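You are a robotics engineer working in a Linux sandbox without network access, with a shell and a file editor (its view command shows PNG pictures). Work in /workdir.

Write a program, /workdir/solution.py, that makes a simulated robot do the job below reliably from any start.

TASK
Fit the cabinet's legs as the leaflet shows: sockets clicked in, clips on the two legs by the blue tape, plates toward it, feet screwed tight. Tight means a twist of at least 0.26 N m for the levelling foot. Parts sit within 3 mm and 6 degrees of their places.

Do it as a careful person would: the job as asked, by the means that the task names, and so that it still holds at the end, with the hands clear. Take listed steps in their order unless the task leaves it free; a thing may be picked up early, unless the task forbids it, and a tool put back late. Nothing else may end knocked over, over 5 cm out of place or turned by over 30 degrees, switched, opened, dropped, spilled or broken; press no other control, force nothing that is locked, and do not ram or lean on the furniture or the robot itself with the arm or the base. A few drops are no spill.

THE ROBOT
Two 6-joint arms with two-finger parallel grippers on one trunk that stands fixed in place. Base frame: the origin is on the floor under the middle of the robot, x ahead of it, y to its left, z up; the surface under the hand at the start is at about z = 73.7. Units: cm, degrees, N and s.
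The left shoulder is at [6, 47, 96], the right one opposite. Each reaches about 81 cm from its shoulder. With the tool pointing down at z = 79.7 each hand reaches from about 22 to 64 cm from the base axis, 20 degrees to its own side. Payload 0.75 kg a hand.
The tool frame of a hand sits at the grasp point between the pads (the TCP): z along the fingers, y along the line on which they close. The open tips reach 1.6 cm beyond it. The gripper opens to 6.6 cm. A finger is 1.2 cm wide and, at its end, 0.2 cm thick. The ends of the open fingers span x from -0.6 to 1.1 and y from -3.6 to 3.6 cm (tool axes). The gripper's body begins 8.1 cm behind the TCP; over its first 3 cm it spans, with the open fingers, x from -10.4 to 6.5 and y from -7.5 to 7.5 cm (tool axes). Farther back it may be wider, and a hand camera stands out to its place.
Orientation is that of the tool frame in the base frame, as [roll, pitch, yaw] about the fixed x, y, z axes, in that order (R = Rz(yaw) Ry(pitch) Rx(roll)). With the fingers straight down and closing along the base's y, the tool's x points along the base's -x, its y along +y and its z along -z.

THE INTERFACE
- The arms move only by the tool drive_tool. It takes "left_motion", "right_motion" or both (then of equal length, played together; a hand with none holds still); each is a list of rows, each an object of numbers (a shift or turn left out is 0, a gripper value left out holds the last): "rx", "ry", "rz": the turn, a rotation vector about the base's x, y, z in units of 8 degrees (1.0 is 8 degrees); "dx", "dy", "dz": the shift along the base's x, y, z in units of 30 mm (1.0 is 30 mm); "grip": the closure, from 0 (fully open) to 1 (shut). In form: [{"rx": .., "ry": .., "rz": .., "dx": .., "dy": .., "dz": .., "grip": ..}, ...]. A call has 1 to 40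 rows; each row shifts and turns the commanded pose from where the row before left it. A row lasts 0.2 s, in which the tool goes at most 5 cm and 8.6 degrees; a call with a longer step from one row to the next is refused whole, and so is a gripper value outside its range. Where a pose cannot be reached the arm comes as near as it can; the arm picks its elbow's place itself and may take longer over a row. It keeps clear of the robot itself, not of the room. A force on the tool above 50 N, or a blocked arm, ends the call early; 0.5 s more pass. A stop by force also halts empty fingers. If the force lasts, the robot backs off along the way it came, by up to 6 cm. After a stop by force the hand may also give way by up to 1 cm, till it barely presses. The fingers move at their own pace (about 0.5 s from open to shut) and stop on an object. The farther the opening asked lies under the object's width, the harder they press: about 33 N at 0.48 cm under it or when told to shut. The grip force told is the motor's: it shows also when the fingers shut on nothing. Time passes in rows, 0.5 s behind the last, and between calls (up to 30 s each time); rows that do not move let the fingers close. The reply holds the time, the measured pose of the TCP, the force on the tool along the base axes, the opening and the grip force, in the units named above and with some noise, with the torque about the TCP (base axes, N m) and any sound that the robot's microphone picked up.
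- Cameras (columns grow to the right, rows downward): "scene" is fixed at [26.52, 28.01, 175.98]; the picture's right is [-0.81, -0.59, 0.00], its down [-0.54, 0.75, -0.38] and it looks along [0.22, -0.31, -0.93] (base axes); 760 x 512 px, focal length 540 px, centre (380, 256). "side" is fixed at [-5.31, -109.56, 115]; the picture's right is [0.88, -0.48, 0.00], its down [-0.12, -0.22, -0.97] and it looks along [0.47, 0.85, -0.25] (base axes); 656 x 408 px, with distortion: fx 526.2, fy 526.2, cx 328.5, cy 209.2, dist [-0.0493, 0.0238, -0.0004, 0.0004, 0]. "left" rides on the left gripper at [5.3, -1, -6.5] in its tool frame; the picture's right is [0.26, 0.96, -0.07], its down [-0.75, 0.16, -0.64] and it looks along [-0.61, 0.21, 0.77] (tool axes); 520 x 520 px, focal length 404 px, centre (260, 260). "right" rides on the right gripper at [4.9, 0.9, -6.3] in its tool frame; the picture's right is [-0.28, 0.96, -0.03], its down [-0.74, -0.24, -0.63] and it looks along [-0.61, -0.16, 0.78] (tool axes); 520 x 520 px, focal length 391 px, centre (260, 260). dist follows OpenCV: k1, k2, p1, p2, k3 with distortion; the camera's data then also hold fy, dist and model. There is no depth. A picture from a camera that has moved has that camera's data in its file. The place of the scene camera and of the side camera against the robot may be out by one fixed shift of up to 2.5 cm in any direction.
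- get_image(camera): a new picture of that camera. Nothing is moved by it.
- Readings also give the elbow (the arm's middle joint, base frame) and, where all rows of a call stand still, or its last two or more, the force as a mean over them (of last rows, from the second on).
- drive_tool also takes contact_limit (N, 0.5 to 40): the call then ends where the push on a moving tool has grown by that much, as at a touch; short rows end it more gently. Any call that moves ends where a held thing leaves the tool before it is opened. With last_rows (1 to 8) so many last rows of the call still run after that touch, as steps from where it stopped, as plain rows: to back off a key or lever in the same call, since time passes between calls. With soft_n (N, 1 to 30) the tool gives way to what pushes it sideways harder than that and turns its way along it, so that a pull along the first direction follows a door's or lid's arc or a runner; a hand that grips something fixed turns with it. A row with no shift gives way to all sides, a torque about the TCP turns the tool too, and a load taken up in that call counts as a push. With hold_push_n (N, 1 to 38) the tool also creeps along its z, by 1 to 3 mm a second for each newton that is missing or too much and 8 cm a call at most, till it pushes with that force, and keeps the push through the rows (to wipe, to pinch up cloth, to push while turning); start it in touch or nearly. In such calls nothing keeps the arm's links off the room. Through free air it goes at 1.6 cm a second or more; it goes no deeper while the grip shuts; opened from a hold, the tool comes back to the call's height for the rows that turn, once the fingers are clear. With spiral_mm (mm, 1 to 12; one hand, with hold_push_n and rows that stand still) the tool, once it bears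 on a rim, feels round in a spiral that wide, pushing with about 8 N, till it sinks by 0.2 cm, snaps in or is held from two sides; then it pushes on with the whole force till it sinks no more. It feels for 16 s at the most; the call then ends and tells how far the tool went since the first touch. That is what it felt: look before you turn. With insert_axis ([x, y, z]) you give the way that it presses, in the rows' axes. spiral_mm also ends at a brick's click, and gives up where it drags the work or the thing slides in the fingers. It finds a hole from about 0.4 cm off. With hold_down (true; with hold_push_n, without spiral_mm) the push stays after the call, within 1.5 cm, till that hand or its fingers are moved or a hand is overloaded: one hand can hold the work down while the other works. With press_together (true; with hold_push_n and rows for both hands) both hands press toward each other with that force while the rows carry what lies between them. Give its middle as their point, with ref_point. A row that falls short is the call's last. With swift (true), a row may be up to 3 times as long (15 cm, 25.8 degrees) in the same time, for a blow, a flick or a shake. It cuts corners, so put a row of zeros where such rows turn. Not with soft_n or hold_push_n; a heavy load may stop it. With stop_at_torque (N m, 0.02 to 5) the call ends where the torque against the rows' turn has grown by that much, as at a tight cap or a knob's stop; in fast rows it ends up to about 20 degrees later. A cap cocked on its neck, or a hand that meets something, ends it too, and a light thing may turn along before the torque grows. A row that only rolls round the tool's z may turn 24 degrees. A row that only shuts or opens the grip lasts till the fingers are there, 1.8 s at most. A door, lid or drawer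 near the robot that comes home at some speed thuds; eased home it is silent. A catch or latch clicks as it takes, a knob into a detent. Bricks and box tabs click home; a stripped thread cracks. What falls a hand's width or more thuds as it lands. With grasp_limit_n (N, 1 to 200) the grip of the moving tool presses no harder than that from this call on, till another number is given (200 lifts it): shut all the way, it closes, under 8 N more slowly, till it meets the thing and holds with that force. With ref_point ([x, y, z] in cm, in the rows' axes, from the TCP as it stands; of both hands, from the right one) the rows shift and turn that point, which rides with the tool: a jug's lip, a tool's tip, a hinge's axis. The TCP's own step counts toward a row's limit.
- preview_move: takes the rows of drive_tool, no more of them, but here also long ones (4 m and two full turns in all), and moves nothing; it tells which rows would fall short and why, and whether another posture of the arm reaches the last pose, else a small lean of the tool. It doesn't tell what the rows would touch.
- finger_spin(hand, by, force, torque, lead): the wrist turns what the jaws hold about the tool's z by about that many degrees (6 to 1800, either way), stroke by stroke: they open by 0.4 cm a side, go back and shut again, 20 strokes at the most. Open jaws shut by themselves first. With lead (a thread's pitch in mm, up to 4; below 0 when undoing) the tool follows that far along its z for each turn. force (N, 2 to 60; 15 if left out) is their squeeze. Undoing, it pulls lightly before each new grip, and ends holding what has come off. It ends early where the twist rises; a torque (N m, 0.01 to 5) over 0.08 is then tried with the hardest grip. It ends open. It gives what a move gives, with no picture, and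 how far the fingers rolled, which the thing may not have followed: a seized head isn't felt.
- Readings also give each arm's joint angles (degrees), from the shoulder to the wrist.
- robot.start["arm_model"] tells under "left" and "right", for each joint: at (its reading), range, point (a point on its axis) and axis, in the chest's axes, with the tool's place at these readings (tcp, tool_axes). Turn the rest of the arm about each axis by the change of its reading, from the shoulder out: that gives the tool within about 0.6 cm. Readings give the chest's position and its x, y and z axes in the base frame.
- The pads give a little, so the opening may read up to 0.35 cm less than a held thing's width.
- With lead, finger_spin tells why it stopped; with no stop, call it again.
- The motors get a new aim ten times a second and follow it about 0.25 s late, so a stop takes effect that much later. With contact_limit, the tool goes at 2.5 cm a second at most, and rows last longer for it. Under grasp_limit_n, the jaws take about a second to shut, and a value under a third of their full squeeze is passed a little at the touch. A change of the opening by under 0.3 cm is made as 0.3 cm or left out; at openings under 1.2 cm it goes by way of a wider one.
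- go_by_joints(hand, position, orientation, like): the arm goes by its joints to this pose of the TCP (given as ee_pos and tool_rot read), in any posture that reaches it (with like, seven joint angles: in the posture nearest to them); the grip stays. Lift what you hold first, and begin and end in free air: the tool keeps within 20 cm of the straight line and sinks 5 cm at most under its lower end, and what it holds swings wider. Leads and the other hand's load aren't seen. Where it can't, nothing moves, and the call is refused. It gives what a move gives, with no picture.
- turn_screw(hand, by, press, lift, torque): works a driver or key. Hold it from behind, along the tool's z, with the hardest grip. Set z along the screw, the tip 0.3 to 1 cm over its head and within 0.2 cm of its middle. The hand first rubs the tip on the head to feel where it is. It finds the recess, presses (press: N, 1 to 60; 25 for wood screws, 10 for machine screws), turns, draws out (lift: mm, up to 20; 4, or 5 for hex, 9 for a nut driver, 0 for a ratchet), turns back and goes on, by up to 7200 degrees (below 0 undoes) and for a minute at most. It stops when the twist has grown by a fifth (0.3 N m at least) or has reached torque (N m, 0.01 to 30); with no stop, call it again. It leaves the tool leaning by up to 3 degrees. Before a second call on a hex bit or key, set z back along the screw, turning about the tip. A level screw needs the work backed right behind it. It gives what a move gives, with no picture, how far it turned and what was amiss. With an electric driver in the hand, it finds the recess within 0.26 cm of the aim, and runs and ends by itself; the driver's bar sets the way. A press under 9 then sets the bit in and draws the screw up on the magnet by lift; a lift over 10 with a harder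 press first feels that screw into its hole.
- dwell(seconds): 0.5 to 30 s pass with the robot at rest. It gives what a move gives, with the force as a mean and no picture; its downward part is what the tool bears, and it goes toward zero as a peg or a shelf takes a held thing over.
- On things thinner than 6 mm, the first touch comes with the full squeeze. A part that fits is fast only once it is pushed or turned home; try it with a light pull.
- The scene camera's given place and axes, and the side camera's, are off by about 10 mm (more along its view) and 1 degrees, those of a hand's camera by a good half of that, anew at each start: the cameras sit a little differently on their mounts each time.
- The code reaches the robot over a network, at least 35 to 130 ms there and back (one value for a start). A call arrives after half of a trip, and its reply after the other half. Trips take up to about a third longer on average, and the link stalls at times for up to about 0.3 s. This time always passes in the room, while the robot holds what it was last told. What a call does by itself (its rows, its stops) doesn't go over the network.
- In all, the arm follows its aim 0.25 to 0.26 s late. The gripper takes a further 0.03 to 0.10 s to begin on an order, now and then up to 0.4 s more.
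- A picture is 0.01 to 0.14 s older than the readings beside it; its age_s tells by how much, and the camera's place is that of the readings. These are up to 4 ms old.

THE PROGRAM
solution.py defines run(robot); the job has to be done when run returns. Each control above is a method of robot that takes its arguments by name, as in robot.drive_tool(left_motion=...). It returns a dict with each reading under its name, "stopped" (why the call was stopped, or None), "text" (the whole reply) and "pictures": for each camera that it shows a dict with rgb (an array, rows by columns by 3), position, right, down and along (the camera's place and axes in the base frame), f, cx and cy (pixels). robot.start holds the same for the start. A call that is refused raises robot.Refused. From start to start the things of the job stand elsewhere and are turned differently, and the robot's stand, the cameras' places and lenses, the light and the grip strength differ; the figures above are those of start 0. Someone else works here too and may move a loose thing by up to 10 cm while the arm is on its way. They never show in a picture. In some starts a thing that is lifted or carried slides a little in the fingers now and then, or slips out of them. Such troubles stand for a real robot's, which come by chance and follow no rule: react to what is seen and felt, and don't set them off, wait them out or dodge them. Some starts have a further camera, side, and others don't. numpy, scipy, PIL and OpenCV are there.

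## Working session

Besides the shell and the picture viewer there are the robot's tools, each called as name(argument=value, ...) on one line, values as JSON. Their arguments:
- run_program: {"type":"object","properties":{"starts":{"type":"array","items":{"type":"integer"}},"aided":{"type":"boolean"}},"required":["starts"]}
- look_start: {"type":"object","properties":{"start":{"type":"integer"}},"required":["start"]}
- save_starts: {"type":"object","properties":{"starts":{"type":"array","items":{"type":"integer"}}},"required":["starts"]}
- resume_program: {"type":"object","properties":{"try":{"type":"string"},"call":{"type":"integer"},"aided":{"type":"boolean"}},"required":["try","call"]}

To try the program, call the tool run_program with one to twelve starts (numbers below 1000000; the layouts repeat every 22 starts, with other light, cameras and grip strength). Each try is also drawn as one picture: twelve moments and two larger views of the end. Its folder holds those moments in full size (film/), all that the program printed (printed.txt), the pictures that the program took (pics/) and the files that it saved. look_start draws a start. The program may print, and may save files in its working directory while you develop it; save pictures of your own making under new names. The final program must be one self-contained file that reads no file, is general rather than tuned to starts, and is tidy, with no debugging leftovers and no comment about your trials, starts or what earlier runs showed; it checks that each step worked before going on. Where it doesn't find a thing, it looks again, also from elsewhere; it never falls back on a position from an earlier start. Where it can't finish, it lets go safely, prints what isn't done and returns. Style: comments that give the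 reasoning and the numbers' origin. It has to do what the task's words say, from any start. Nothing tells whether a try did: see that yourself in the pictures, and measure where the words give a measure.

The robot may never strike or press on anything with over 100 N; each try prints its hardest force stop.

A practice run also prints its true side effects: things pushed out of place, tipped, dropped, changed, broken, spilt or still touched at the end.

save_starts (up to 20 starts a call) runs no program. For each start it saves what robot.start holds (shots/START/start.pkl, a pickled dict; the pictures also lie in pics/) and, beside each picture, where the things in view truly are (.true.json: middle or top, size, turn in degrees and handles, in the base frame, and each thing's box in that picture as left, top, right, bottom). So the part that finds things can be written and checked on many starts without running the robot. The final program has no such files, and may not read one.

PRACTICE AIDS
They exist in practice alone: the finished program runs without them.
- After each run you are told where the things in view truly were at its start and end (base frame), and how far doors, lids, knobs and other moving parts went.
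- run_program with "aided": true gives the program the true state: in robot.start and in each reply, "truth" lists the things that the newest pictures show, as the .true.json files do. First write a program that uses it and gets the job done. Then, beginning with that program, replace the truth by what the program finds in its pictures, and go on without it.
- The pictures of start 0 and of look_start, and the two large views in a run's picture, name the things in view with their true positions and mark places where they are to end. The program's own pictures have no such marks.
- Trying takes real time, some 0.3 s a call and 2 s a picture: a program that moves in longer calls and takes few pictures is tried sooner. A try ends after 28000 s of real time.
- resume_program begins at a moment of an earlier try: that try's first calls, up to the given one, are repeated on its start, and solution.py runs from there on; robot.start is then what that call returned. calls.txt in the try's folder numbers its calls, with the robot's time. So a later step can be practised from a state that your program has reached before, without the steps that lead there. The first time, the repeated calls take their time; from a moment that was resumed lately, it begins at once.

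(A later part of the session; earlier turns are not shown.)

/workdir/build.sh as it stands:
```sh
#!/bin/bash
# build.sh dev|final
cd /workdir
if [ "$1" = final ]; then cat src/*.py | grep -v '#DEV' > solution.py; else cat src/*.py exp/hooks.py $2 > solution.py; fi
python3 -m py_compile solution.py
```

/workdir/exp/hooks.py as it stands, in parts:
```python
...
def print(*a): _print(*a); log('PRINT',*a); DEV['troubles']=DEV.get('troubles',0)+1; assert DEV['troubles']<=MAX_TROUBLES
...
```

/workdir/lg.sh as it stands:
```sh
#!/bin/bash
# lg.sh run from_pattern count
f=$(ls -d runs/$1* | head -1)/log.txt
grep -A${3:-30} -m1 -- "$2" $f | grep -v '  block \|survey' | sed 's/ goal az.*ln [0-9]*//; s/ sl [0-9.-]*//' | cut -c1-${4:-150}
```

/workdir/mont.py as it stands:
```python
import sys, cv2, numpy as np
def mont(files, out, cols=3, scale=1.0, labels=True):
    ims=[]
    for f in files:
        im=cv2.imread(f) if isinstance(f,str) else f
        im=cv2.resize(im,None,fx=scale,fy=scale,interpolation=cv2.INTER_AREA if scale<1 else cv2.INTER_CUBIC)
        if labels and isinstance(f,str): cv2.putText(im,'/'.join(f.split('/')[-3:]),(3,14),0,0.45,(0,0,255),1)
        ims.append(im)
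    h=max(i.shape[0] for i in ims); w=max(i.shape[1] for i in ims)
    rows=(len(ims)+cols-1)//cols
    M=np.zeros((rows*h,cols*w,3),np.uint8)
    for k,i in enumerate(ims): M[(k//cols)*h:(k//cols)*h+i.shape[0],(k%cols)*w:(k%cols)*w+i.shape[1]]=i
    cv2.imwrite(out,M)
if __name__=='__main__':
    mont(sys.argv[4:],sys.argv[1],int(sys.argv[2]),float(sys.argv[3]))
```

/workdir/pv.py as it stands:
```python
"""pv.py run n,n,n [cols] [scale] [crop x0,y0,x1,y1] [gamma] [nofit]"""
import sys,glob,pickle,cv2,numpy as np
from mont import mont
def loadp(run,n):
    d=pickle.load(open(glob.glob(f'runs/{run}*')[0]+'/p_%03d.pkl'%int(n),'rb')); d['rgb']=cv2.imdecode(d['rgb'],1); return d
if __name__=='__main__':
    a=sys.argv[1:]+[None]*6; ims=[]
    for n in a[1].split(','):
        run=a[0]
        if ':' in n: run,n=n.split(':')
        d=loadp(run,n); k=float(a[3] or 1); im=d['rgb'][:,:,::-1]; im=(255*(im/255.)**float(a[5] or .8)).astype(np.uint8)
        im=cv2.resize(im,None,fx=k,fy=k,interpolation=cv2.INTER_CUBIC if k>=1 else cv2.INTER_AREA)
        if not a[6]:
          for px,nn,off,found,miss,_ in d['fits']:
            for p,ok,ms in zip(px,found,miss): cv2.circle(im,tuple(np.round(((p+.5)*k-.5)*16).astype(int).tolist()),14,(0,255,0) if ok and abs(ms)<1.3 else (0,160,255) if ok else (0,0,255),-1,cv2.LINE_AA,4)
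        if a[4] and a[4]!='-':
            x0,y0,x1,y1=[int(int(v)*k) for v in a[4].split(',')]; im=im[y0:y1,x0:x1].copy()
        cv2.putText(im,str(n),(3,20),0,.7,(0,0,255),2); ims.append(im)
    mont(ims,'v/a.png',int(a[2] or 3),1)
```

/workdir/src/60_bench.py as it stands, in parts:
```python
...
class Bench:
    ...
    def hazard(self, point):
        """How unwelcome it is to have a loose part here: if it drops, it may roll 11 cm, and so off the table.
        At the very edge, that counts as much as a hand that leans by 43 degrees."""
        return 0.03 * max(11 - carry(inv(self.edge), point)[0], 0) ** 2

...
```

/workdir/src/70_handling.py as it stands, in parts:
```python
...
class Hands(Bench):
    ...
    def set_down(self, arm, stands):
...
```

View /workdir/runs/034_start402/film.png

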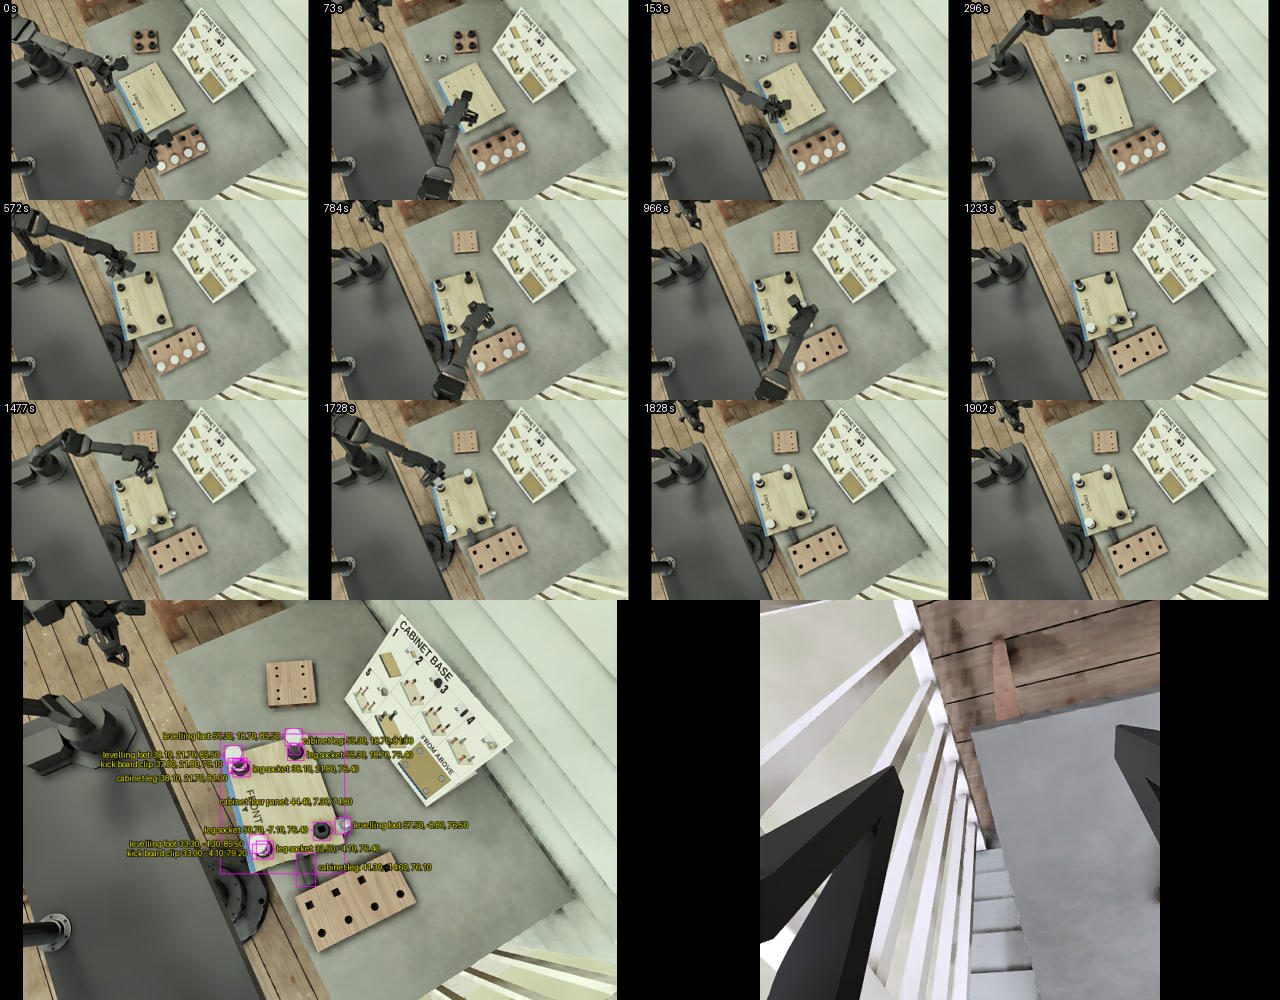

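```bash
cd /workdir && python3 pv.py 034_start402 44,49,54,63,66,67 3 0.7 - 0.7 nofit && python3 - <<'E'
import cv2,numpy as np
a=cv2.imread('v/a.png')
ims=[cv2.imread('runs/034_start402/film/'+n) for n in ('04_572s.png','05_784s.png')]
print(ims[0].shape,a.shape)
ims=[cv2.resize(i[170:430,230:530],None,fx=1.8,fy=1.8,interpolation=cv2.INTER_CUBIC) for i in ims]
b=np.hstack(ims); W=max(a.shape[1],b.shape[1])
pad=lambda x:np.pad(x,((0,0),(0,W-x.shape[1]),(0,0)))
cv2.imwrite('v/a.png',np.vstack([pad(a),pad(b)]))
E
```

```text
(400, 640, 3) (728, 1092, 3)
```

View /workdir/v/a.png

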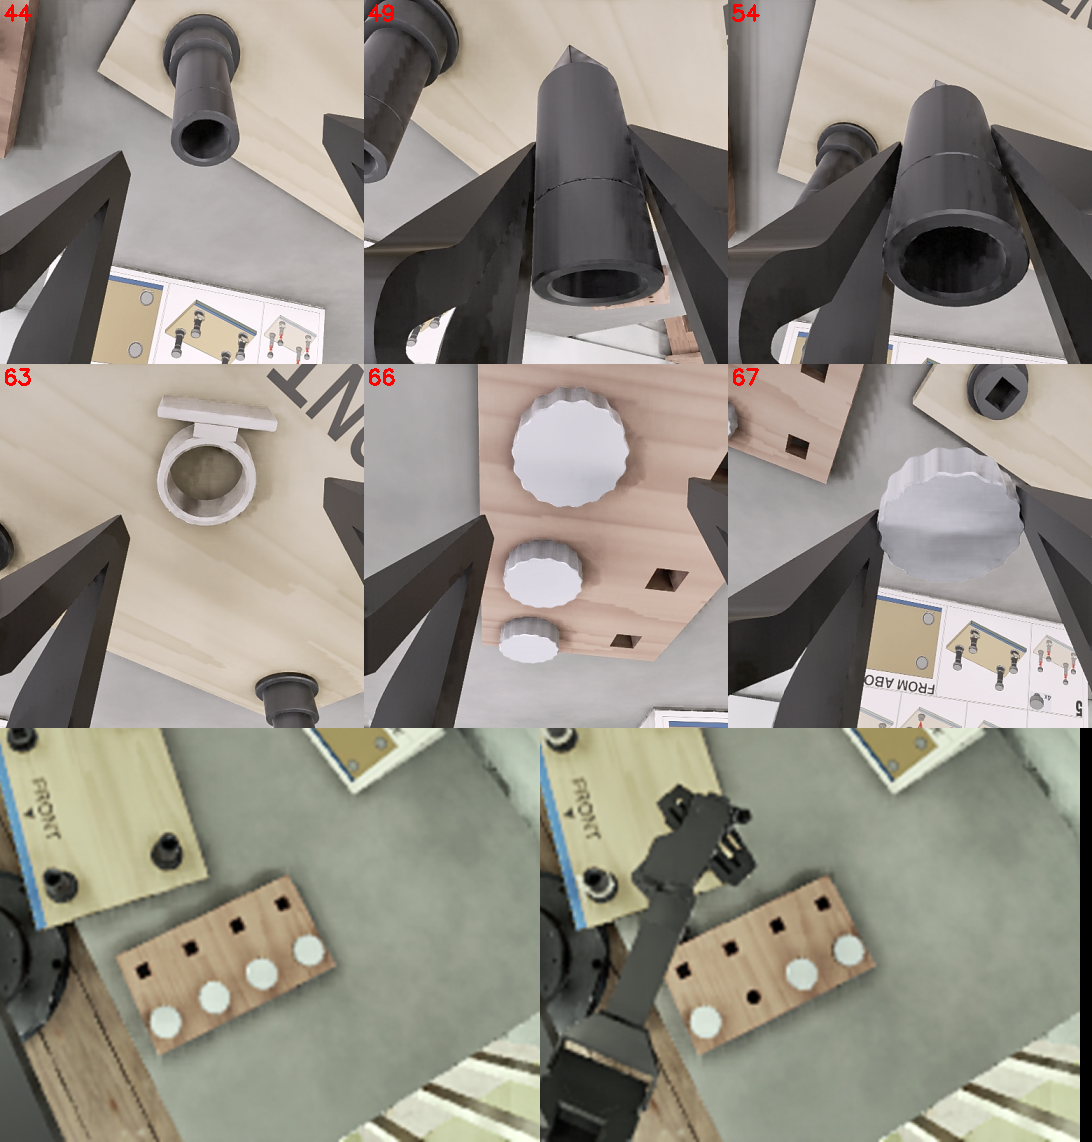

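```bash
cd /workdir && python3 pv.py 034_start402 64,65 2 0.7 - 0.7 nofit; awk '$1>=684 && $1<=761' runs/034_start402/log.txt | grep -v "sight" | sed 's/ goal az.*ln [0-9]*//; s/ sl [0-9.-]*//' | cut -c1-135; sed -n 462,513p runs/034_start402/calls.txt | awk '{printf "%s:%s ",$1,$2}'; cat exp/hooks.py | head -70; cat mkresume.py
```

```text
 684 #63 c454   look 12.50 [0.04 -0.10 -0.06] clip[40.24 1.03 75.55] y-70 t0.5
 691 #63 c462   round r[40.28 1.00 77.77] az 40 ln 4 Fz -4 Tz -0.02 gap 6.00 off[0.09 0.02 0.10]
 696 #63 c465   lifted clip False r[40.33 1.09 80.37] az 40 ln 4 Fz -6 Tz -0.02 gap 3.84 off[0.04 0.03 0.01]
 699 #64 c467   load sup 0.91/227 [-0.03 -0.02 -0.01 -0.07 -0.31 0.05] clip[32.01 -0.21 91.82] y-100 t0.9
 699 #64 c467   panel sup 1.00/91 sup 1.00/46 [0.07 0.01 -0.03 0.00 0.16 0.06] panel[43.81 5.43 75.58] y-100 t0.2
 699 #64 c467   leg top sup 0.97/78 [-0.01 0.01 0.01]
 709 #64 c477   touch r[33.12 -5.75 87.90] az 11 ln 5 Fz 1 Tz 0.07 gap 3.84 off[0.19 0.24 0.18]
 710 #64 c478   circle 0.00 r[32.80 -6.01 87.12] az 11 ln 3 Fz 3 Tz -0.06 gap 3.84 off[-0.13 -0.03 -0.61]
 711 #64 c479   down 3.00 r[33.08 -5.77 86.63] az 11 ln 4 Fz 2 Tz -0.03 gap 3.84 off[0.15 0.22 -1.09]
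 712 #64 c480   down 3.00 r[32.96 -5.90 86.22] az 11 ln 4 Fz -0 Tz 0.00 gap 3.84 off[0.03 0.08 -1.50]
 714 #64 c481   down 3.00 r[32.97 -5.84 85.92] az 11 ln 4 Fz 1 Tz 0.09 gap 3.84 off[0.04 0.15 -1.80]
 715 #64 c482   down 3.00 r[33.06 -5.73 85.63] az 11 ln 5 Fz 3 Tz 0.17 gap 3.84 off[0.13 0.25 -2.09]
 720 #64 c484   down 4.50 r[32.80 -6.26 85.07] az 11 ln 4 Fz -2 Tz 0.10 gap 3.84 off[-0.13 -0.27 -2.65]
 722 #64 c485   down 4.50 r[33.16 -5.75 84.73] az 11 ln 5 Fz 1 Tz 0.03 gap 3.84 off[0.23 0.24 -2.99]
 723 #64 c486   down 4.50 r[33.13 -5.83 84.46] az 11 ln 5 Fz 2 Tz 0.02 gap 3.84 off[0.20 0.15 -3.26]
 724 #64 c487   down 4.50 r[33.09 -5.86 84.08] az 11 ln 4 Fz 2 Tz 0.04 gap 3.84 off[0.16 0.13 -3.64]
 726 #64 c488   down 4.50 r[33.06 -5.85 83.28] az 11 ln 4 Fz 1 Tz 0.06 gap 3.84 off[0.13 0.14 -4.44]
 727 #64 c489   down 4.50 r[33.14 -5.72 82.85] az 11 ln 5 Fz 2 Tz 0.02 gap 3.84 off[0.21 0.26 -4.88]
 728 #64 c490   down 4.50 r[33.06 -5.83 82.24] az 11 ln 4 Fz 2 Tz 0.05 gap 3.84 off[0.13 0.16 -5.49]
 730 #64 c491   down 4.50 r[33.00 -5.89 81.44] az 11 ln 4 Fz 3 Tz 0.03 gap 3.84 off[0.07 0.10 -6.28]
 731 #64 c492   down 4.50 r[32.98 -5.86 80.68] az 12 ln 4 Fz 3 Tz 0.03 gap 3.84 off[0.05 0.13 -7.05]
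 732 #64 c493   press 4 r[32.99 -5.90 80.45] az 11 ln 4 Fz 5 Tz 0.09 gap 3.84 off[0.06 0.08 0.02] 
 733 #64 c494   press 9 r[33.00 -5.91 80.46] az 11 ln 4 Fz 14 Tz -0.05 gap 3.84 off[0.07 0.07 0.03] 
 738 #65 c499   panel sup 1.00/68 sup 1.00/44 sup 1.00/51 [0.04 -0.07 0.01 0.06 0.05 -0.03] panel[43.79 5.48 75.62] y-100 t0.1
 738 #65 c499   seat sup 0.94/101 [-0.07 0.05 -0.03 -0.80 0.06 2.70] clip[32.97 -5.88 78.19] y-97 t0.7
 738 #65 c499 == back right foot 0
 742 #66 c501   look 12.50 [-0.27 -0.27 0.21] foot[46.37 -31.68 76.12] y108 t0.4
 748 #66 c507   round r[46.19 -31.75 78.28] az 20 ln 8 Fz -2 Tz -0.06 gap 6.60 off[-0.02 -0.02 0.05]
 753 #66 c510   lifted foot True r[46.21 -31.74 80.71] az 20 ln 8 Fz -6 Tz 0.10 gap 4.44 off[-0.03 -0.03 -0.08]
 757 #66 c511   freed foot r[46.33 -31.82 80.74] az 20 ln 8 Fz -2 Tz -0.07 gap 4.44 off[0.09 -0.12 -0.05]
 761 #67 c513   load sup 0.84/140 [-0.01 -0.01 0.04 -0.15 -0.18 0.43] foot[50.98 -15.00 96.11] y125 t0.5
 761 #67 c513   panel sup 1.00/21 sup 1.00/28 [0.05 0.08 0.00 0.03 -0.02 -0.04] panel[43.86 5.42 75.61] y-100 t0.0
 761 #67 c513   leg top sup 0.10/71 [-0.20 -0.01 -0.00]
462:691.3 463:693.0 464:693.9 465:695.9 466:698.9 467:698.9 468:701.0 469:701.7 470:702.5 471:703.2 472:704.0 473:704.8 474:705.5 475:706.3 476:707.0 477:708.8 478:709.7 479:711.1 480:712.4 481:713.8 482:715.2 483:716.5 484:720.3 485:721.6 486:723.0 487:724.4 488:725.7 489:727.1 490:728.4 491:729.8 492:731.1 493:732.1 494:733.0 495:734.0 496:735.6 497:737.3 498:738.5 499:738.5 500:742.1 501:742.2 502:743.6 503:744.4 504:745.1 505:746.7 506:747.5 507:748.2 508:749.9 509:750.8 510:752.8 511:756.7 512:760.7 513:760.8 

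import pickle, time
np.set_printoptions(precision=2, suppress=True, linewidth=400)
DEV = dict(n=0, truth=None, link=None, view=None, t0=time.time())
KIND={'leg socket':'socket','cabinet leg':'leg','kick board clip':'clip','levelling foot':'foot','cabinet floor panel':'panel','leg block':'leg block','socket block':'socket block'}
def fmt(x):
    if isinstance(x, Fit):
        if DEV['view'] is not None and hasattr(x,'debug'): DEV['fits'].append(x.debug)
        return 'sup %.2f/%d' % (x.support, x.count)
    if isinstance(x, Arm):
        T=x.tool; DEV['tool']=T
        return '%s%s az %.0f ln %.0f sl %.1f Fz %.0f Tz %.2f gap %.2f' % (x.side[0], fmt(T[:3,3]), wrap(heading(T[:3,1])-90), 180-tilt_of(T), x.slack(T), x.reading('force')[2], x.reading('torque')[2], x.gap)
    if isinstance(x, Thing):
        s='%s%s y%.0f t%.1f' % (x.kind, fmt(x.place), yaw_of(x.pose), tilt_of(x.pose))
        c=[t for t in DEV['truth'] or [] if KIND.get(t['name'])==x.kind]
        if c:
            mid=carry(x.pose,[0,-.42*x.shape.scale*(x.kind=='clip'),(x.shape.height-x.shape.stem)/2-(BOARDS[x.kind][2]/2*x.shape.scale if x.kind in BOARDS else 0)])
            t=min(c,key=lambda t:norm(t['centre']-mid)); s+=' (err%s y%.0f T%d)'%(fmt(mid-t['centre']),wrap(yaw_of(x.pose)-t['yaw'],x.shape.period or 1),t['tilt'])
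        return s
    if isinstance(x, np.ndarray):
        if x.shape==(4,4): return 'off'+fmt(DEV['tool'][:3,3]-x[:3,3])+' goal az %.0f ln %.0f'%(wrap(heading(x[:3,1])-90),180-tilt_of(x))
        return '['+' '.join('%.2f'%v for v in x.ravel())+']'
    if isinstance(x, float): return '%.2f'%x
    return str(x)
LOG=open('log.txt','w')
def log(*a):
    LOG.write('%4.0f #%d c%d %s\n'%(DEV['link'].last['t'] if DEV['link'] else 0, DEV['n'], DEV.get('calls',0), ' '.join(fmt(x) for x in a))); LOG.flush()
def _flush():
    v=DEV['view']
    if v is not None: pickle.dump(dict(v,fits=DEV['fits']),open('p_%03d.pkl'%DEV['n'],'wb'))
def _picture(self, camera):
    _flush()
    r=self.robot.get_image(camera=camera); DEV['n']+=1; DEV['calls']=DEV.get('calls',0)+1; DEV['truth']=r.get('truth'); p=r['pictures'][camera]; job=DEV['job']
    d=dict(p); d['rgb']=cv2.imencode('.png',p['rgb'])[1]; a={a.side:a for a in job.arms}.get(camera)
    d.update(cam=camera,truth=DEV['truth'],pose=a.tool@a.mount if a else job.scene_pose,tool=a and a.tool,gap=a and a.gap,load=a and a.load and (a.load.kind,a.load.pose),scale=job.panel and job.scale,
             things=job.panel and [(t.kind,t.pose,t.sunk) for t in job.boards+job.parts()])
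    DEV['view']=d; DEV['fits']=[]
    return p
Link.picture=_picture
_call=Link.call
def _call2(self,control,**k):
    DEV['calls']=DEV.get('calls',0)+1; r=_call(self,control,**k)
    ex=[x for x in r['text'].split('\n') if not x.startswith(('left','right','chest','t:')) and 'snap' not in x and 'torque grew' not in x]
    if ex: log('  !!',ex)
    return r
Link.call=_call2
_init=Job.__init__
STATE=None
class _Proxy:
    def __init__(s,robot):
        s._r=robot; first=dict(STATE['start']); first['pictures']={k:dict(p,rgb=np.zeros(p['rgb'],np.uint8)) for k,p in first['pictures'].items()}; s.start=first
    def __getattr__(s,k): return getattr(s._r,k)
def _init2(self,robot):
    _init(self,_Proxy(robot) if STATE else robot); DEV['job']=self; DEV['link']=self.link
    if not STATE: return
    self.link.call('dwell',seconds=.5); self.shapes=make_shapes(STATE['scale']); self.scene_pose=STATE['scene_pose']
    if 'values' in STATE:
        v=STATE['values']; Calibration(self.arms,np.eye(4),1).misses(v); self.home=upright(v[36:39],v[39]); x,y=STATE['edge']; self.edge=upright(toward(y)*x/toward(y)[0]+UP*(v[38]-1.8*v[40]),y)
    else:
        self.home,self.edge=STATE['home'],STATE['edge']
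        for a,s in zip(self.arms,STATE['arms']): a.zero,a.base,a.mount,a.trim=s
    for kind,pose,sunk in STATE['things']:
        t=Thing(self.shapes[kind],pose,sunk)
        if kind=='panel': self.panel=t
        elif kind in BOARDS: self.blocks[kind]=t
        else:
            local=inv(self.panel.pose)@pose; c=[c for c in CORNERS if norm((local-self.seat(kind,c))[:2,3])<1.5]
            if c: self.fitted[c[0]][kind]=t.at(local)
            else: self.loose.append(t)
"""mkresume.py RUN CALL [main.py]: builds solution.py to go on from that call. Uses s_CALL.pkl if there, else log + last picture."""
import sys,glob,pickle,base64,re,os,subprocess,numpy as np
run,call=sys.argv[1],int(sys.argv[2]); D=glob.glob(f'runs/{run}*')[0]; start=int(re.search(r'start(\d+)',D)[1])
if os.path.exists(f'{D}/s_{call}.pkl'): st=pickle.load(open(f'{D}/s_{call}.pkl','rb'))
else:
    L=open(D+'/log.txt').read().split('\n'); L=[l for l in L if (m:=re.match(r' *\d+ #(\d+) c(\d+)',l)) and int(m[2])<=call]
    n=int(re.match(r' *\d+ #(\d+)',L[-1])[1]); d=pickle.load(open(D+'/p_%03d.pkl'%n,'rb'))
    S=sorted(glob.glob(D+'/s_*.pkl'))
    if S: st=pickle.load(open(S[-1],'rb'))
    else:
        s=pickle.load(open(f'shots/{start}/start.pkl','rb'))
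        for p in s['pictures'].values(): p['rgb']=p['rgb'].shape
        v=np.array([float(x) for x in re.search(r'calibrated \[(.*?)\]','\n'.join(L))[1].split()]); e=re.search(r'survey (\S+) (\S+)','\n'.join(L))
        st=dict(start=s,values=v,edge=(float(e[1]),float(e[2])))
    st.update(things=d['things'],scale=d['scale'],done=None)
    if 'scene_pose' not in st:
        st['scene_pose']=[p['pose'] for k in range(n,0,-1) for p in [pickle.load(open(D+'/p_%03d.pkl'%k,'rb'))] if p['cam']=='scene'][0]
open('/tmp/res.py','w').write(f'STATE=pickle.loads(__import__("base64").b64decode({base64.b64encode(pickle.dumps(st))!r}))\n'+(open(sys.argv[3]).read() if len(sys.argv)>3 else ''))
subprocess.run(['./build.sh','dev','/tmp/res.py'])
```

View /workdir/v/a.png

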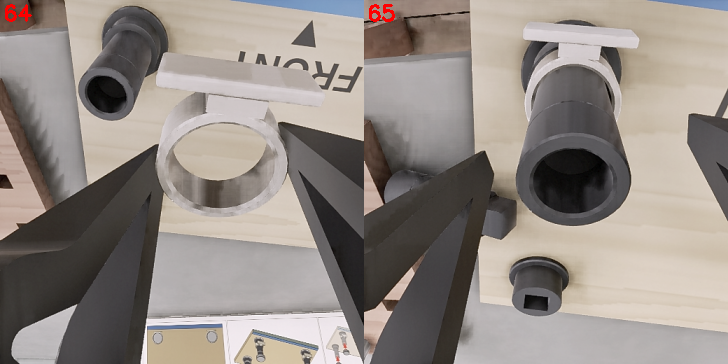

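```bash
cd /workdir && cat > solution.py <<'E'
def run(robot):
    r = robot.get_image(camera="scene")
    print(r["right_ee_pos"], r["left_ee_pos"])
E
./lg.sh 034_start396 "== back left socket 0" 16 150
```

```text
 261 #33 c157 == back left socket 0
 267 #34 c160   sight sup 1.00/147 0.98 0
 267 #34 c160   look 12.50 [-0.03 0.08 0.08] socket[62.37 31.62 75.43] y104 t0.4
 274 #34 c166   round l[62.30 31.79 77.92] az -20 ln 4 Fz -0 Tz 0.09 gap 5.91 off[0.00 0.15 0.01]
 278 #34 c169   lifted socket True l[62.23 31.71 80.47] az -21 ln 3 Fz -3 Tz 0.11 gap 3.70 off[-0.08 0.00 0.03]
 282 #34 c170   freed socket l[62.16 31.61 80.27] az -21 ln 4 Fz -2 Tz -0.10 gap 3.70 off[-0.15 -0.11 -0.17]
 287 #35 c172   load sup 1.00/130 [0.01 0.01 0.05 0.13 -0.05 -0.33] socket[49.12 7.89 79.06] y86 t0.9
 287 #35 c172   panel sup 1.00/42 [0.06 0.11 0.03 0.12 0.11 0.59] panel[41.48 1.88 75.39] y-93 t0.2
 292 #35 c176   touch l[50.37 14.03 79.24] az -37 ln 4 Fz 8 Tz 0.21 gap 3.70 off[0.04 -0.02 0.20]
 293 #35 c177   circle 0.00 l[50.39 14.05 78.95] az -37 ln 4 Fz 17 Tz 0.31 gap 3.70 off[0.05 -0.00 -0.09]
 298 #35 c179   circle 0.08 l[50.39 14.05 78.95] az -36 ln 4 Fz 19 Tz 0.26 gap 3.70 off[0.06 0.00 -0.09]
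 303 #35 c181   circle 0.16 l[50.39 14.05 78.96] az -37 ln 4 Fz 20 Tz 0.23 gap 3.70 off[0.05 0.00 -0.08]
 308 #35 c183   circle 0.24 l[50.43 13.99 78.95] az -37 ln 4 Fz 20 Tz 0.01 gap 3.70 off[0.10 -0.06 -0.10]
 313 #35 c185   circle 0.32 l[50.49 13.93 78.91] az -37 ln 4 Fz 20 Tz 0.28 gap 3.70 off[0.15 -0.12 -0.13]
 319 #36 c189   load sup 1.00/135 [-0.12 -0.00 -0.61 0.16 -2.93 -1.16] socket[49.47 8.37 77.82] y86 t2.1
 319 #36 c189   panel sup 0.00/43 [-0.00 0.00 0.00 -0.00 -0.00 0.00] panel[41.48 1.88 75.36] y-93 t0.0
 319 #36 c189   panel sup 0.31/36 [-2.00 1.81 0.00 0.00 0.02 0.61] panel[43.38 3.80 75.36] y-92 t0.0
```

resume_program(try="034_start402", call=465)

```text
start 402: the program crashed; ended at 696 s after 1 calls; force stops 0; side effects: lg clip0 is still touched; picture: runs/035_start402/film.png
truly, at the start (base frame, cm): cabinet floor panel middle [50.7, 6.6, 74.8], turned -89.0 degrees; cabinet leg middle [38.3, -23.8, 78.8], turned 87.0 degrees; kick board clip middle [38.3, 42.6, 74.8], turned -29.0 degrees; cabinet leg middle [46.3, -24.3, 78.8], turned 1.0 degrees; kick board clip middle [46.9, 37.9, 74.8], turned -101.0 degrees; cabinet leg middle [54.3, -24.8, 78.8], turned -98.0 degrees; cabinet leg middle [62.4, -25.3, 78.8], turned 172.0 degrees; leg socket middle [63.1, 47.8, 76.4], turned -112.0 degrees; levelling foot middle [37.8, -31.7, 75.9], turned 57.0 degrees; leg socket middle [59.8, 39.7, 76.4], turned -112.0 degrees; levelling foot middle [45.8, -32.2, 75.9], turned 96.0 degrees; leg socket middle [71.2, 44.4, 76.4], turned -112.0 degrees; levelling foot middle [53.9, -32.7, 75.9], turned 51.0 degrees; leg socket middle [67.8, 36.4, 76.4], turned -112.0 degrees; levelling foot middle [61.9, -33.2, 75.9], turned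 -23.0 degrees; leg block middle [50.1, -28.6, 75.0], turned -93.0 degrees
truly, at the end (base frame, cm): cabinet floor panel middle [43.6, 4.7, 74.8], turned -101.0 degrees; cabinet leg middle [49.6, -9.8, 81.0], turned 79.0 degrees; kick board clip middle [39.6, 0.3, 79.1], turned -71.0 degrees; cabinet leg middle [32.5, -6.5, 81.0], turned -11.0 degrees; kick board clip middle [37.1, 19.5, 79.1], turned -102.0 degrees; cabinet leg middle [37.4, 19.3, 81.0], turned -101.0 degrees; cabinet leg middle [54.6, 15.9, 81.0], turned -101.0 degrees; leg socket middle [54.6, 16.0, 76.4], turned -101.0 degrees; levelling foot middle [37.5, -31.9, 75.9], turned 57.0 degrees; leg socket middle [37.5, 19.2, 76.4], turned -101.0 degrees; levelling foot middle [45.6, -32.3, 75.9], turned 96.0 degrees; leg socket middle [32.5, -6.5, 76.4], turned -101.0 degrees; levelling foot middle [53.6, -32.8, 75.9], turned 51.0 degrees; leg socket middle [49.7, -9.8, 76.4], turned -101.0 degrees; levelling foot middle [61.7, -33.2, 75.9], turned -22.0 degrees; leg block middle [49.8, -28.7, 75.0], turned -93.0 degrees
Traceback (most recent call last):
  File "solution.py", line 3, in run
    print(r["right_ee_pos"], r["left_ee_pos"])
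          ~^^^^^^^^^^^^^^^^
KeyError: 'right_ee_pos'
```

```bash
cd /workdir && cat > solution.py <<'E'
def run(robot):
    robot.get_image(camera="scene")
E
```

```text
(no output)
```

resume_program(try="034_start402", call=477)

```text
start 402: the program ran to its end; ended at 709 s after 1 calls; force stops 0; side effects: lg clip0 is still touched; picture: runs/036_start402/film.png
truly, at the start (base frame, cm): cabinet floor panel middle [50.7, 6.6, 74.8], turned -89.0 degrees; cabinet leg middle [38.3, -23.8, 78.8], turned 87.0 degrees; kick board clip middle [38.3, 42.6, 74.8], turned -29.0 degrees; cabinet leg middle [46.3, -24.3, 78.8], turned 1.0 degrees; kick board clip middle [46.9, 37.9, 74.8], turned -101.0 degrees; cabinet leg middle [54.3, -24.8, 78.8], turned -98.0 degrees; cabinet leg middle [62.4, -25.3, 78.8], turned 172.0 degrees; leg socket middle [63.1, 47.8, 76.4], turned -112.0 degrees; levelling foot middle [37.8, -31.7, 75.9], turned 57.0 degrees; leg socket middle [59.8, 39.7, 76.4], turned -112.0 degrees; levelling foot middle [45.8, -32.2, 75.9], turned 96.0 degrees; leg socket middle [71.2, 44.4, 76.4], turned -112.0 degrees; levelling foot middle [53.9, -32.7, 75.9], turned 51.0 degrees; leg socket middle [67.8, 36.4, 76.4], turned -112.0 degrees; levelling foot middle [61.9, -33.2, 75.9], turned -23.0 degrees; leg block middle [50.1, -28.6, 75.0], turned -93.0 degrees
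truly, at the end (base frame, cm): cabinet floor panel middle [43.6, 4.7, 74.8], turned -101.0 degrees; cabinet leg middle [49.6, -9.8, 81.0], turned 79.0 degrees; kick board clip middle [32.3, -6.2, 86.6], turned -99.0 degrees; cabinet leg middle [32.5, -6.5, 81.0], turned -11.0 degrees; kick board clip middle [37.1, 19.5, 79.1], turned -102.0 degrees; cabinet leg middle [37.4, 19.3, 81.0], turned -101.0 degrees; cabinet leg middle [54.6, 15.9, 81.0], turned -101.0 degrees; leg socket middle [54.6, 16.0, 76.4], turned -101.0 degrees; levelling foot middle [37.5, -31.9, 75.9], turned 57.0 degrees; leg socket middle [37.5, 19.2, 76.4], turned -101.0 degrees; levelling foot middle [45.6, -32.3, 75.9], turned 96.0 degrees; leg socket middle [32.5, -6.5, 76.4], turned -101.0 degrees; levelling foot middle [53.6, -32.8, 75.9], turned 51.0 degrees; leg socket middle [49.7, -9.8, 76.4], turned -101.0 degrees; levelling foot middle [61.7, -33.2, 75.9], turned -22.0 degrees; leg block middle [49.8, -28.7, 75.0], turned -93.0 degrees
```

```bash
cd /workdir && cat solution.py
```

```text
def run(robot):
    robot.get_image(camera="scene")
```

resume_program(try="034_start402", call=494)

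```text
start 402: the program ran to its end; ended at 733 s after 1 calls; force stops 0; side effects: lg clip0 is still touched; picture: runs/037_start402/film.png
truly, at the start (base frame, cm): cabinet floor panel middle [50.7, 6.6, 74.8], turned -89.0 degrees; cabinet leg middle [38.3, -23.8, 78.8], turned 87.0 degrees; kick board clip middle [38.3, 42.6, 74.8], turned -29.0 degrees; cabinet leg middle [46.3, -24.3, 78.8], turned 1.0 degrees; kick board clip middle [46.9, 37.9, 74.8], turned -101.0 degrees; cabinet leg middle [54.3, -24.8, 78.8], turned -98.0 degrees; cabinet leg middle [62.4, -25.3, 78.8], turned 172.0 degrees; leg socket middle [63.1, 47.8, 76.4], turned -112.0 degrees; levelling foot middle [37.8, -31.7, 75.9], turned 57.0 degrees; leg socket middle [59.8, 39.7, 76.4], turned -112.0 degrees; levelling foot middle [45.8, -32.2, 75.9], turned 96.0 degrees; leg socket middle [71.2, 44.4, 76.4], turned -112.0 degrees; levelling foot middle [53.9, -32.7, 75.9], turned 51.0 degrees; leg socket middle [67.8, 36.4, 76.4], turned -112.0 degrees; levelling foot middle [61.9, -33.2, 75.9], turned -23.0 degrees; leg block middle [50.1, -28.6, 75.0], turned -93.0 degrees
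truly, at the end (base frame, cm): cabinet floor panel middle [43.6, 4.7, 74.8], turned -101.0 degrees; cabinet leg middle [40.4, -14.8, 76.8], turned -130.0 degrees; kick board clip middle [32.2, -6.4, 79.1], turned -99.0 degrees; cabinet leg middle [32.6, -6.5, 81.0], turned -11.0 degrees; kick board clip middle [37.1, 19.5, 79.1], turned -102.0 degrees; cabinet leg middle [37.4, 19.3, 81.0], turned -101.0 degrees; cabinet leg middle [54.6, 15.9, 81.0], turned -101.0 degrees; leg socket middle [54.6, 16.0, 76.4], turned -101.0 degrees; levelling foot middle [37.5, -31.9, 75.9], turned 57.0 degrees; leg socket middle [37.5, 19.2, 76.4], turned -101.0 degrees; levelling foot middle [45.6, -32.3, 75.9], turned 96.0 degrees; leg socket middle [32.5, -6.5, 76.4], turned -101.0 degrees; levelling foot middle [53.6, -32.8, 75.9], turned 51.0 degrees; leg socket middle [49.7, -9.8, 76.4], turned -101.0 degrees; levelling foot middle [61.7, -33.2, 75.9], turned -22.0 degrees; leg block middle [49.8, -28.7, 75.0], turned -93.0 degrees
```

```bash
cd /workdir && ./build.sh dev; grep -h "leg top" runs/0{26,27,32,33,34}*/log.txt | sed 's/.*sup \([0-9.]*\)\/\([0-9]*\).*/\1 \2/' | sort -n | awk '{a[NR]=$0} END{print NR; for(i=1;i<=24;i++) printf "%s; ", a[i]; print ""}'; grep -h "leg top" runs/0{26,27,32,33,34}*/log.txt | sed 's/.*sup \([0-9.]*\)\/\([0-9]*\).*/\2/' | sort -n | head -12 | tr '\n' ' '; echo; grep -H "look 30\|isn't where" runs/0[123]*/log.txt | cut -c6-130 | head -30; sed -n '/slide/,/== back left socket 0/p' runs/034_start396/log.txt | cut -c1-130 | head -12; grep -A3 -m1 "back left socket 1" runs/034_start396/log.txt | cut -c1-120
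```

```text
360
0.00 0; 0.09 66; 0.10 71; 0.37 35; 0.47 45; 0.75 16; 0.75 87; 0.80 54; 0.80 55; 0.83 84; 0.84 55; 0.84 70; 0.84 79; 0.85 55; 0.85 95; 0.86 28; 0.86 56; 0.86 57; 0.86 59; 0.86 80; 0.86 86; 0.86 92; 0.87 55; 0.87 68; 
0 16 28 29 35 39 40 43 45 52 53 53 
015_start15/log.txt: 545 #51 c349 PRINT back left socket: the socket isn't where it was
015_start20/log.txt: 401 #44 c263 PRINT back right leg: the leg isn't where it was
015_start20/log.txt: 417 #47 c273 PRINT back right leg: the leg isn't where it was
015_start20/log.txt: 434 #50 c283 PRINT back right leg: the leg isn't where it was
015_start20/log.txt: 450 #53 c293 PRINT back right leg: the leg isn't where it was
015_start8/log.txt: 217 #30 c143 PRINT front right socket: the panel isn't where it was
016_start20/log.txt: 338 #43 c236 PRINT back right leg: the leg isn't where it was
018_start15/log.txt:1357 #85 c834 PRINT front left foot: the panel isn't where it was
018_start20/log.txt: 327 #43 c223   look 30.00 [0.08 -0.06 -0.00] leg[60.83 -33.83 75.87] y70 t0.1 (err[-0.07 0.27 0.18] y-7 
018_start20/log.txt: 542 #60 c382   look 30.00 [-1.20 7.18 -0.03] clip[44.56 36.55 73.67] y-95 t0.7 (err[-0.33 0.09 0.06] y-0
018_start20/log.txt: 592 #65 c423   look 30.00 [-8.62 -7.22 0.00] clip[35.95 29.34 73.71] y-61 t0.1 (err[-0.40 -0.25 0.09] y5
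018_start20/log.txt:1210 #86 c731 PRINT front left foot: the foot isn't where it was
019_start23/log.txt: 373 #44 c261 PRINT back right leg: the panel isn't where it was
019_start36/log.txt: 179 #30 c117 PRINT front right socket: the panel isn't where it was
019_start42/log.txt:1790 #112 c1032 PRINT putting the panel back: the panel isn't where it was
019_start42/log.txt:1816 #115 c1043 PRINT putting the panel back: the panel isn't where it was
022_start114/log.txt: 557 #59 c388   look 30.00 [-6.24 4.67 -0.05] clip[37.62 45.09 73.50] y-92 t0.2 (err[-0.81 0.11 -0.04] y
022_start129/log.txt: 186 #30 c121 PRINT front right socket: the panel isn't where it was
023_start126/log.txt: 387 #46 c259   look 30.00 [0.00 0.08 -0.00] leg[46.90 -25.68 75.21] y88 t0.1 (err[-0.10 0.11 -0.16] y-1
023_start128/log.txt: 482 #54 c341   look 30.00 [-0.00 -0.09 -0.01] leg[59.72 -28.45 75.69] y83 t0.2 (err[-0.19 -1.35 -0.08] 
023_start131/log.txt: 536 #59 c376   look 30.00 [5.14 7.85 -0.04] clip[55.82 34.43 73.34] y-107 t0.4 (err[0.04 0.15 -0.07] y0
025_start127/log.txt:1529 #161 c807 PRINT front left foot: the foot isn't where it was
025_start129/log.txt: 842 #79 c522   look 30.00 [5.11 0.19 -0.87] leg[34.79 1.07 76.72] y23 t89.7 (err[0.32 -0.37 -0.67] y0 T
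025_start129/log.txt:1343 #114 c843   look 30.00 [-2.75 2.50 -0.31] foot[33.34 12.61 77.82] y-12 t49.8 (err[0.26 1.49 -0.45] 
025_start129/log.txt:1368 #116 c847 PRINT back left foot: the foot isn't where it was
025_start131/log.txt:1086 #101 c711   look 30.00 [0.13 -0.01 0.68] foot[36.49 -24.45 75.76] y-15 t51.9 (err[0.41 0.13 -0.40] 
025_start131/log.txt:1101 #103 c715 PRINT back left foot: the foot isn't where it was
025_start131/log.txt:1130 #106 c729   look 30.00 [0.04 -0.10 0.73] foot[36.41 -24.58 75.81] y151 t179.8 (err[0.31 -0.08 -0.19
025_start131/log.txt:1145 #108 c733   look 30.00 [0.05 -0.09 0.85] foot[36.45 -24.67 75.75] y-7 t87.0 (err[0.36 -0.08 -0.35] 
025_start131/log.txt:1159 #110 c737 PRINT back left foot: the foot isn't where it was
 216 #31 c129 slide [55.04 3.92 75.36 0.00 0.00 -69.71] [41.19 2.00 75.36 -0.00 -0.00 -93.33] 55.93
 223 #32 c131   panel sup 1.00/147 sup 1.00/144 [-0.06 0.06 0.08 -0.10 -0.18 -0.02] panel[55.08 4.00 75.44] y-70 t0.2
 227 #32 c134   round l[42.91 12.83 77.75] az 10 ln 0 sl 8.9 Fz -6 Tz 0.02 gap 5.91 off[0.01 -0.03 -0.05] goal az 10 ln 0
 233 #33 c138   panel sup 1.00/143 sup 1.00/163 [0.09 -0.08 0.04 -0.04 0.20 0.13] panel[55.03 3.89 75.39] y-70 t0.2
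 242 #33 c146   round r[51.45 -10.71 77.91] az 30 ln 4 sl 2.3 Fz -1 Tz 0.00 gap 5.88 off[-0.07 0.09 0.07] goal az 30 ln 4
 250 #33 c149   slid [0.03 0.18 0.00 0.00 0.00 0.06] l[33.76 14.95 77.75] az -13 ln 1 sl 16.9 Fz 0 Tz 0.01 gap 3.70 r[32.41 -10.15
 261 #33 c157 == back left socket 0
 319 #36 c189 == back left socket 1
 335 #37 c198   block socket block 0.86 1.00
 335 #37 c198   block leg block 0.92 1.00
 335 #37 c198 survey 31.37 -4.40 panel[40.28 -3.37 75.36] y-94 t0.0 socket block[65.31 36.53 75.35] y104 t0.0 leg block[
```

```bash
cd /workdir && awk '$1>=1195 && $1<=1245' runs/034_start402/log.txt | grep -v "sight\|stops so far: 1, the hardest at 50 N'\]\|  block " | sed 's/ goal az.*ln [0-9]*//; s/ sl [0-9.-]*//' | cut -c1-140 | head -16; grep -B3 -A3 "leg top sup 0.00/0\|leg top sup 0.37/35" runs/0{26,27,32,33,34}*/log.txt | grep "leg top\|circle\|touch" | cut -c6-150; grep -n "class Trouble" -A14 src/10_geometry.py; grep -n "RESTS =" -B2 -A2 src/*.py | cut -c1-190; grep -n "FALLEN_DOUBT =" src/*.py
```

```text
1195 #84 c756   look 12.50 [0.23 0.55 -0.07] foot[55.02 -1.07 77.29] y-25 t179.5
1195 #84 c756   righting foot[55.02 -1.07 77.29] y-25 t179.5 60.70 left
1199 #85 c758   look 12.50 [-0.03 0.05 -0.09] foot[54.99 -1.02 77.21] y-48 t179.2
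1208 #85 c766   round l[54.53 -0.00 77.86] az -57 ln 44 Fz 0 Tz 0.00 gap 6.60 off[0.18 0.00 0.20]
1213 #85 c769   lifted foot False l[54.35 -0.06 80.17] az -57 ln 44 Fz -6 Tz -0.05 gap 4.48 off[-0.30 0.12 -0.39]
1220 #85 c771   !! ['stops so far: 1, the hardest at 50 N', 'stopped in row 6 (left hand): the force on the tool passed its limit at 50 N (t
1220 #85 c771 PRINT back left foot: the left arm was stopped (stopped in row 6 (left hand): the force on the tool passed its limit at 50 N (
1220 #85 c771 == back left foot 1
1233 #86 c779 survey 31.96 1.20 panel[43.83 5.45 75.61] y-100 t0.0 leg block[50.58 -27.84 75.84] y88 t0.0 socket block[65.17 43.24 75.61] y6
1242 #86 c781   !! ['stops so far: 2, the hardest at 50 N', 'stopped in row 6 (left hand): the force on the tool passed its limit at 50 N (t
1242 #86 c781 PRINT back left foot: the left arm was stopped (stopped in row 6 (left hand): the force on the tool passed its limit at 50 N (
1242 #86 c781 == back left foot 2
1244 #86 c782   !! ['stops so far: 2, the hardest at 50 N']
1244 #86 c783   !! ['stops so far: 2, the hardest at 50 N']
1245 #86 c784   !! ['stops so far: 2, the hardest at 50 N']
026_start227/log.txt: 582 #59 c402   leg top sup 0.37/35 [0.04 -0.11 -0.00]
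026_start227/log.txt- 588 #59 c406   touch l[33.52 16.12 88.42] az -8 ln 0 sl 15.9 Fz 2 Tz 0.11 gap 4.25 off[-0.01 0.03 0.02] goal az -8 ln 0
026_start227/log.txt- 589 #59 c407   circle 0.00 l[33.53 16.22 88.38] az -8 ln 0 sl 15.9 Fz 12 Tz 0.04 gap 4.25 off[-0.01 0.13 -0.02] goal az -8 
026_start227/log.txt- 594 #59 c409   circle 0.08 l[33.59 16.10 88.35] az -8 ln 0 sl 15.9 Fz 12 Tz -0.02 gap 4.25 off[0.05 0.01 -0.04] goal az -8 
032_start275/log.txt: 795 #80 c513   leg top sup 0.00/0 [0.00 0.00 0.00]
032_start275/log.txt- 804 #80 c523   touch r[48.20 -11.29 89.82] az 36 ln 0 sl 2.0 Fz 0 Tz -0.03 gap 4.98 off[-0.03 0.03 -0.33] goal az 36 ln 0
032_start275/log.txt- 805 #80 c524   circle 0.00 r[48.17 -11.36 89.51] az 36 ln 1 sl 2.1 Fz 12 Tz -0.08 gap 4.98 off[-0.07 -0.05 -0.64] goal az 3
120:class Trouble(Exception):
121-    """A step that didn't work; its text says which."""
122-
123-
124-class Stopped(Trouble):
125-    """A move that the robot ended early."""
126-
127-
128-class Missing(Trouble):
129-    """A part that the fingers didn't find between them."""
130-
131-
132-class Unseen(Trouble):
133-    """A part that is in the fingers, but that the picture doesn't show as it should."""
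134-
src/30_shapes.py-69-HOMES = {"socket": "socket block", "leg": "leg block", "foot": "leg block"}  # the pegs lie along their block's x
src/30_shapes.py-70-# The tilts about its x at which a part can rest, by its shape: upright, on stem and rim, on its side, on its top.
src/30_shapes.py:71:RESTS = {"socket": (0, 28, 105, 180), "leg": (0, 90, 180), "clip": (0,), "foot": (0, 52, 90, 180)}
src/30_shapes.py-72-
src/30_shapes.py-73-
src/45_finding.py:8:FALLEN_DOUBT = (1.0, 1.0, 1.5, 1.5, 1.5, 15.0)  # and of one that may be on the table or on a board
```

```bash
cd /workdir && cat t12.py | head -20; grep -n "class Fit" -A8 src/40_vision.py | cut -c1-150
```

```text
"""offline replay of see_load / see_panel on saved pictures"""
from t11 import *
import dev,types
def L(*a): print('   ',*['%.2f/%d c%.2f'%(x.support,x.count,x.closeness) if isinstance(x,Fit) else x.place if isinstance(x,Thing) else x for x in a])
dev.log=L
def bench(d):
    b=Job.__new__(Job); W=world(d); b.shapes=make_shapes(d['scale']); b.panel=W[0]; b.blocks={t.kind:t for t in W[1:] if t.kind in BOARDS}; b.fitted={c:{} for c in CORNERS}; b.loose=[]; b.edge=frame([26,0,0])
    for t in W:
        if t.kind in STEPS:
            local=inv(b.panel.pose)@t.pose; c=[c for c in CORNERS if norm((local-b.seat(t.kind,c))[:2,3])<1.5]
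            if c: b.fitted[c[0]][t.kind]=t.at(local)
            else: b.loose.append(t)
    b.done={(k,c) for c in CORNERS for k,t in b.fitted[c].items() if np.allclose(t.pose,b.seat(k,c),atol=1e-6)}; b.setbacks=0
    arm=types.SimpleNamespace(tool=d['tool'],gap=d['gap'],load=d['load'] and Thing(b.shapes[d['load'][0]],d['load'][1],False))
    return b,arm
if __name__=='__main__':
  for a in sys.argv[1:]:
    run,n=a.split(':'); d=loadp(run,n); b,arm=bench(d); v=mkview(d); print(a)
    try:
        if arm.load: b.see_load(arm,v)
133:class Fit:
134-    """The pose at which a thing's edges lie best on the picture.
135-
136-    doubt is how far the guess may be off along and about the axes of the frame `about` (by default
137-    the thing's own). Afterwards, support is the share of its visible edge that the picture confirms,
138-    closeness a finer measure of the same, and weight the inverse covariance of the pose in that frame."""
139-
140-    def __init__(self, view, thing, doubt, reaches=(10, 6, 4, 3, 3), others=(), about=None):
141-        self.thing, self.weight = thing.at(thing.pose), np.zeros((6, 6))
```

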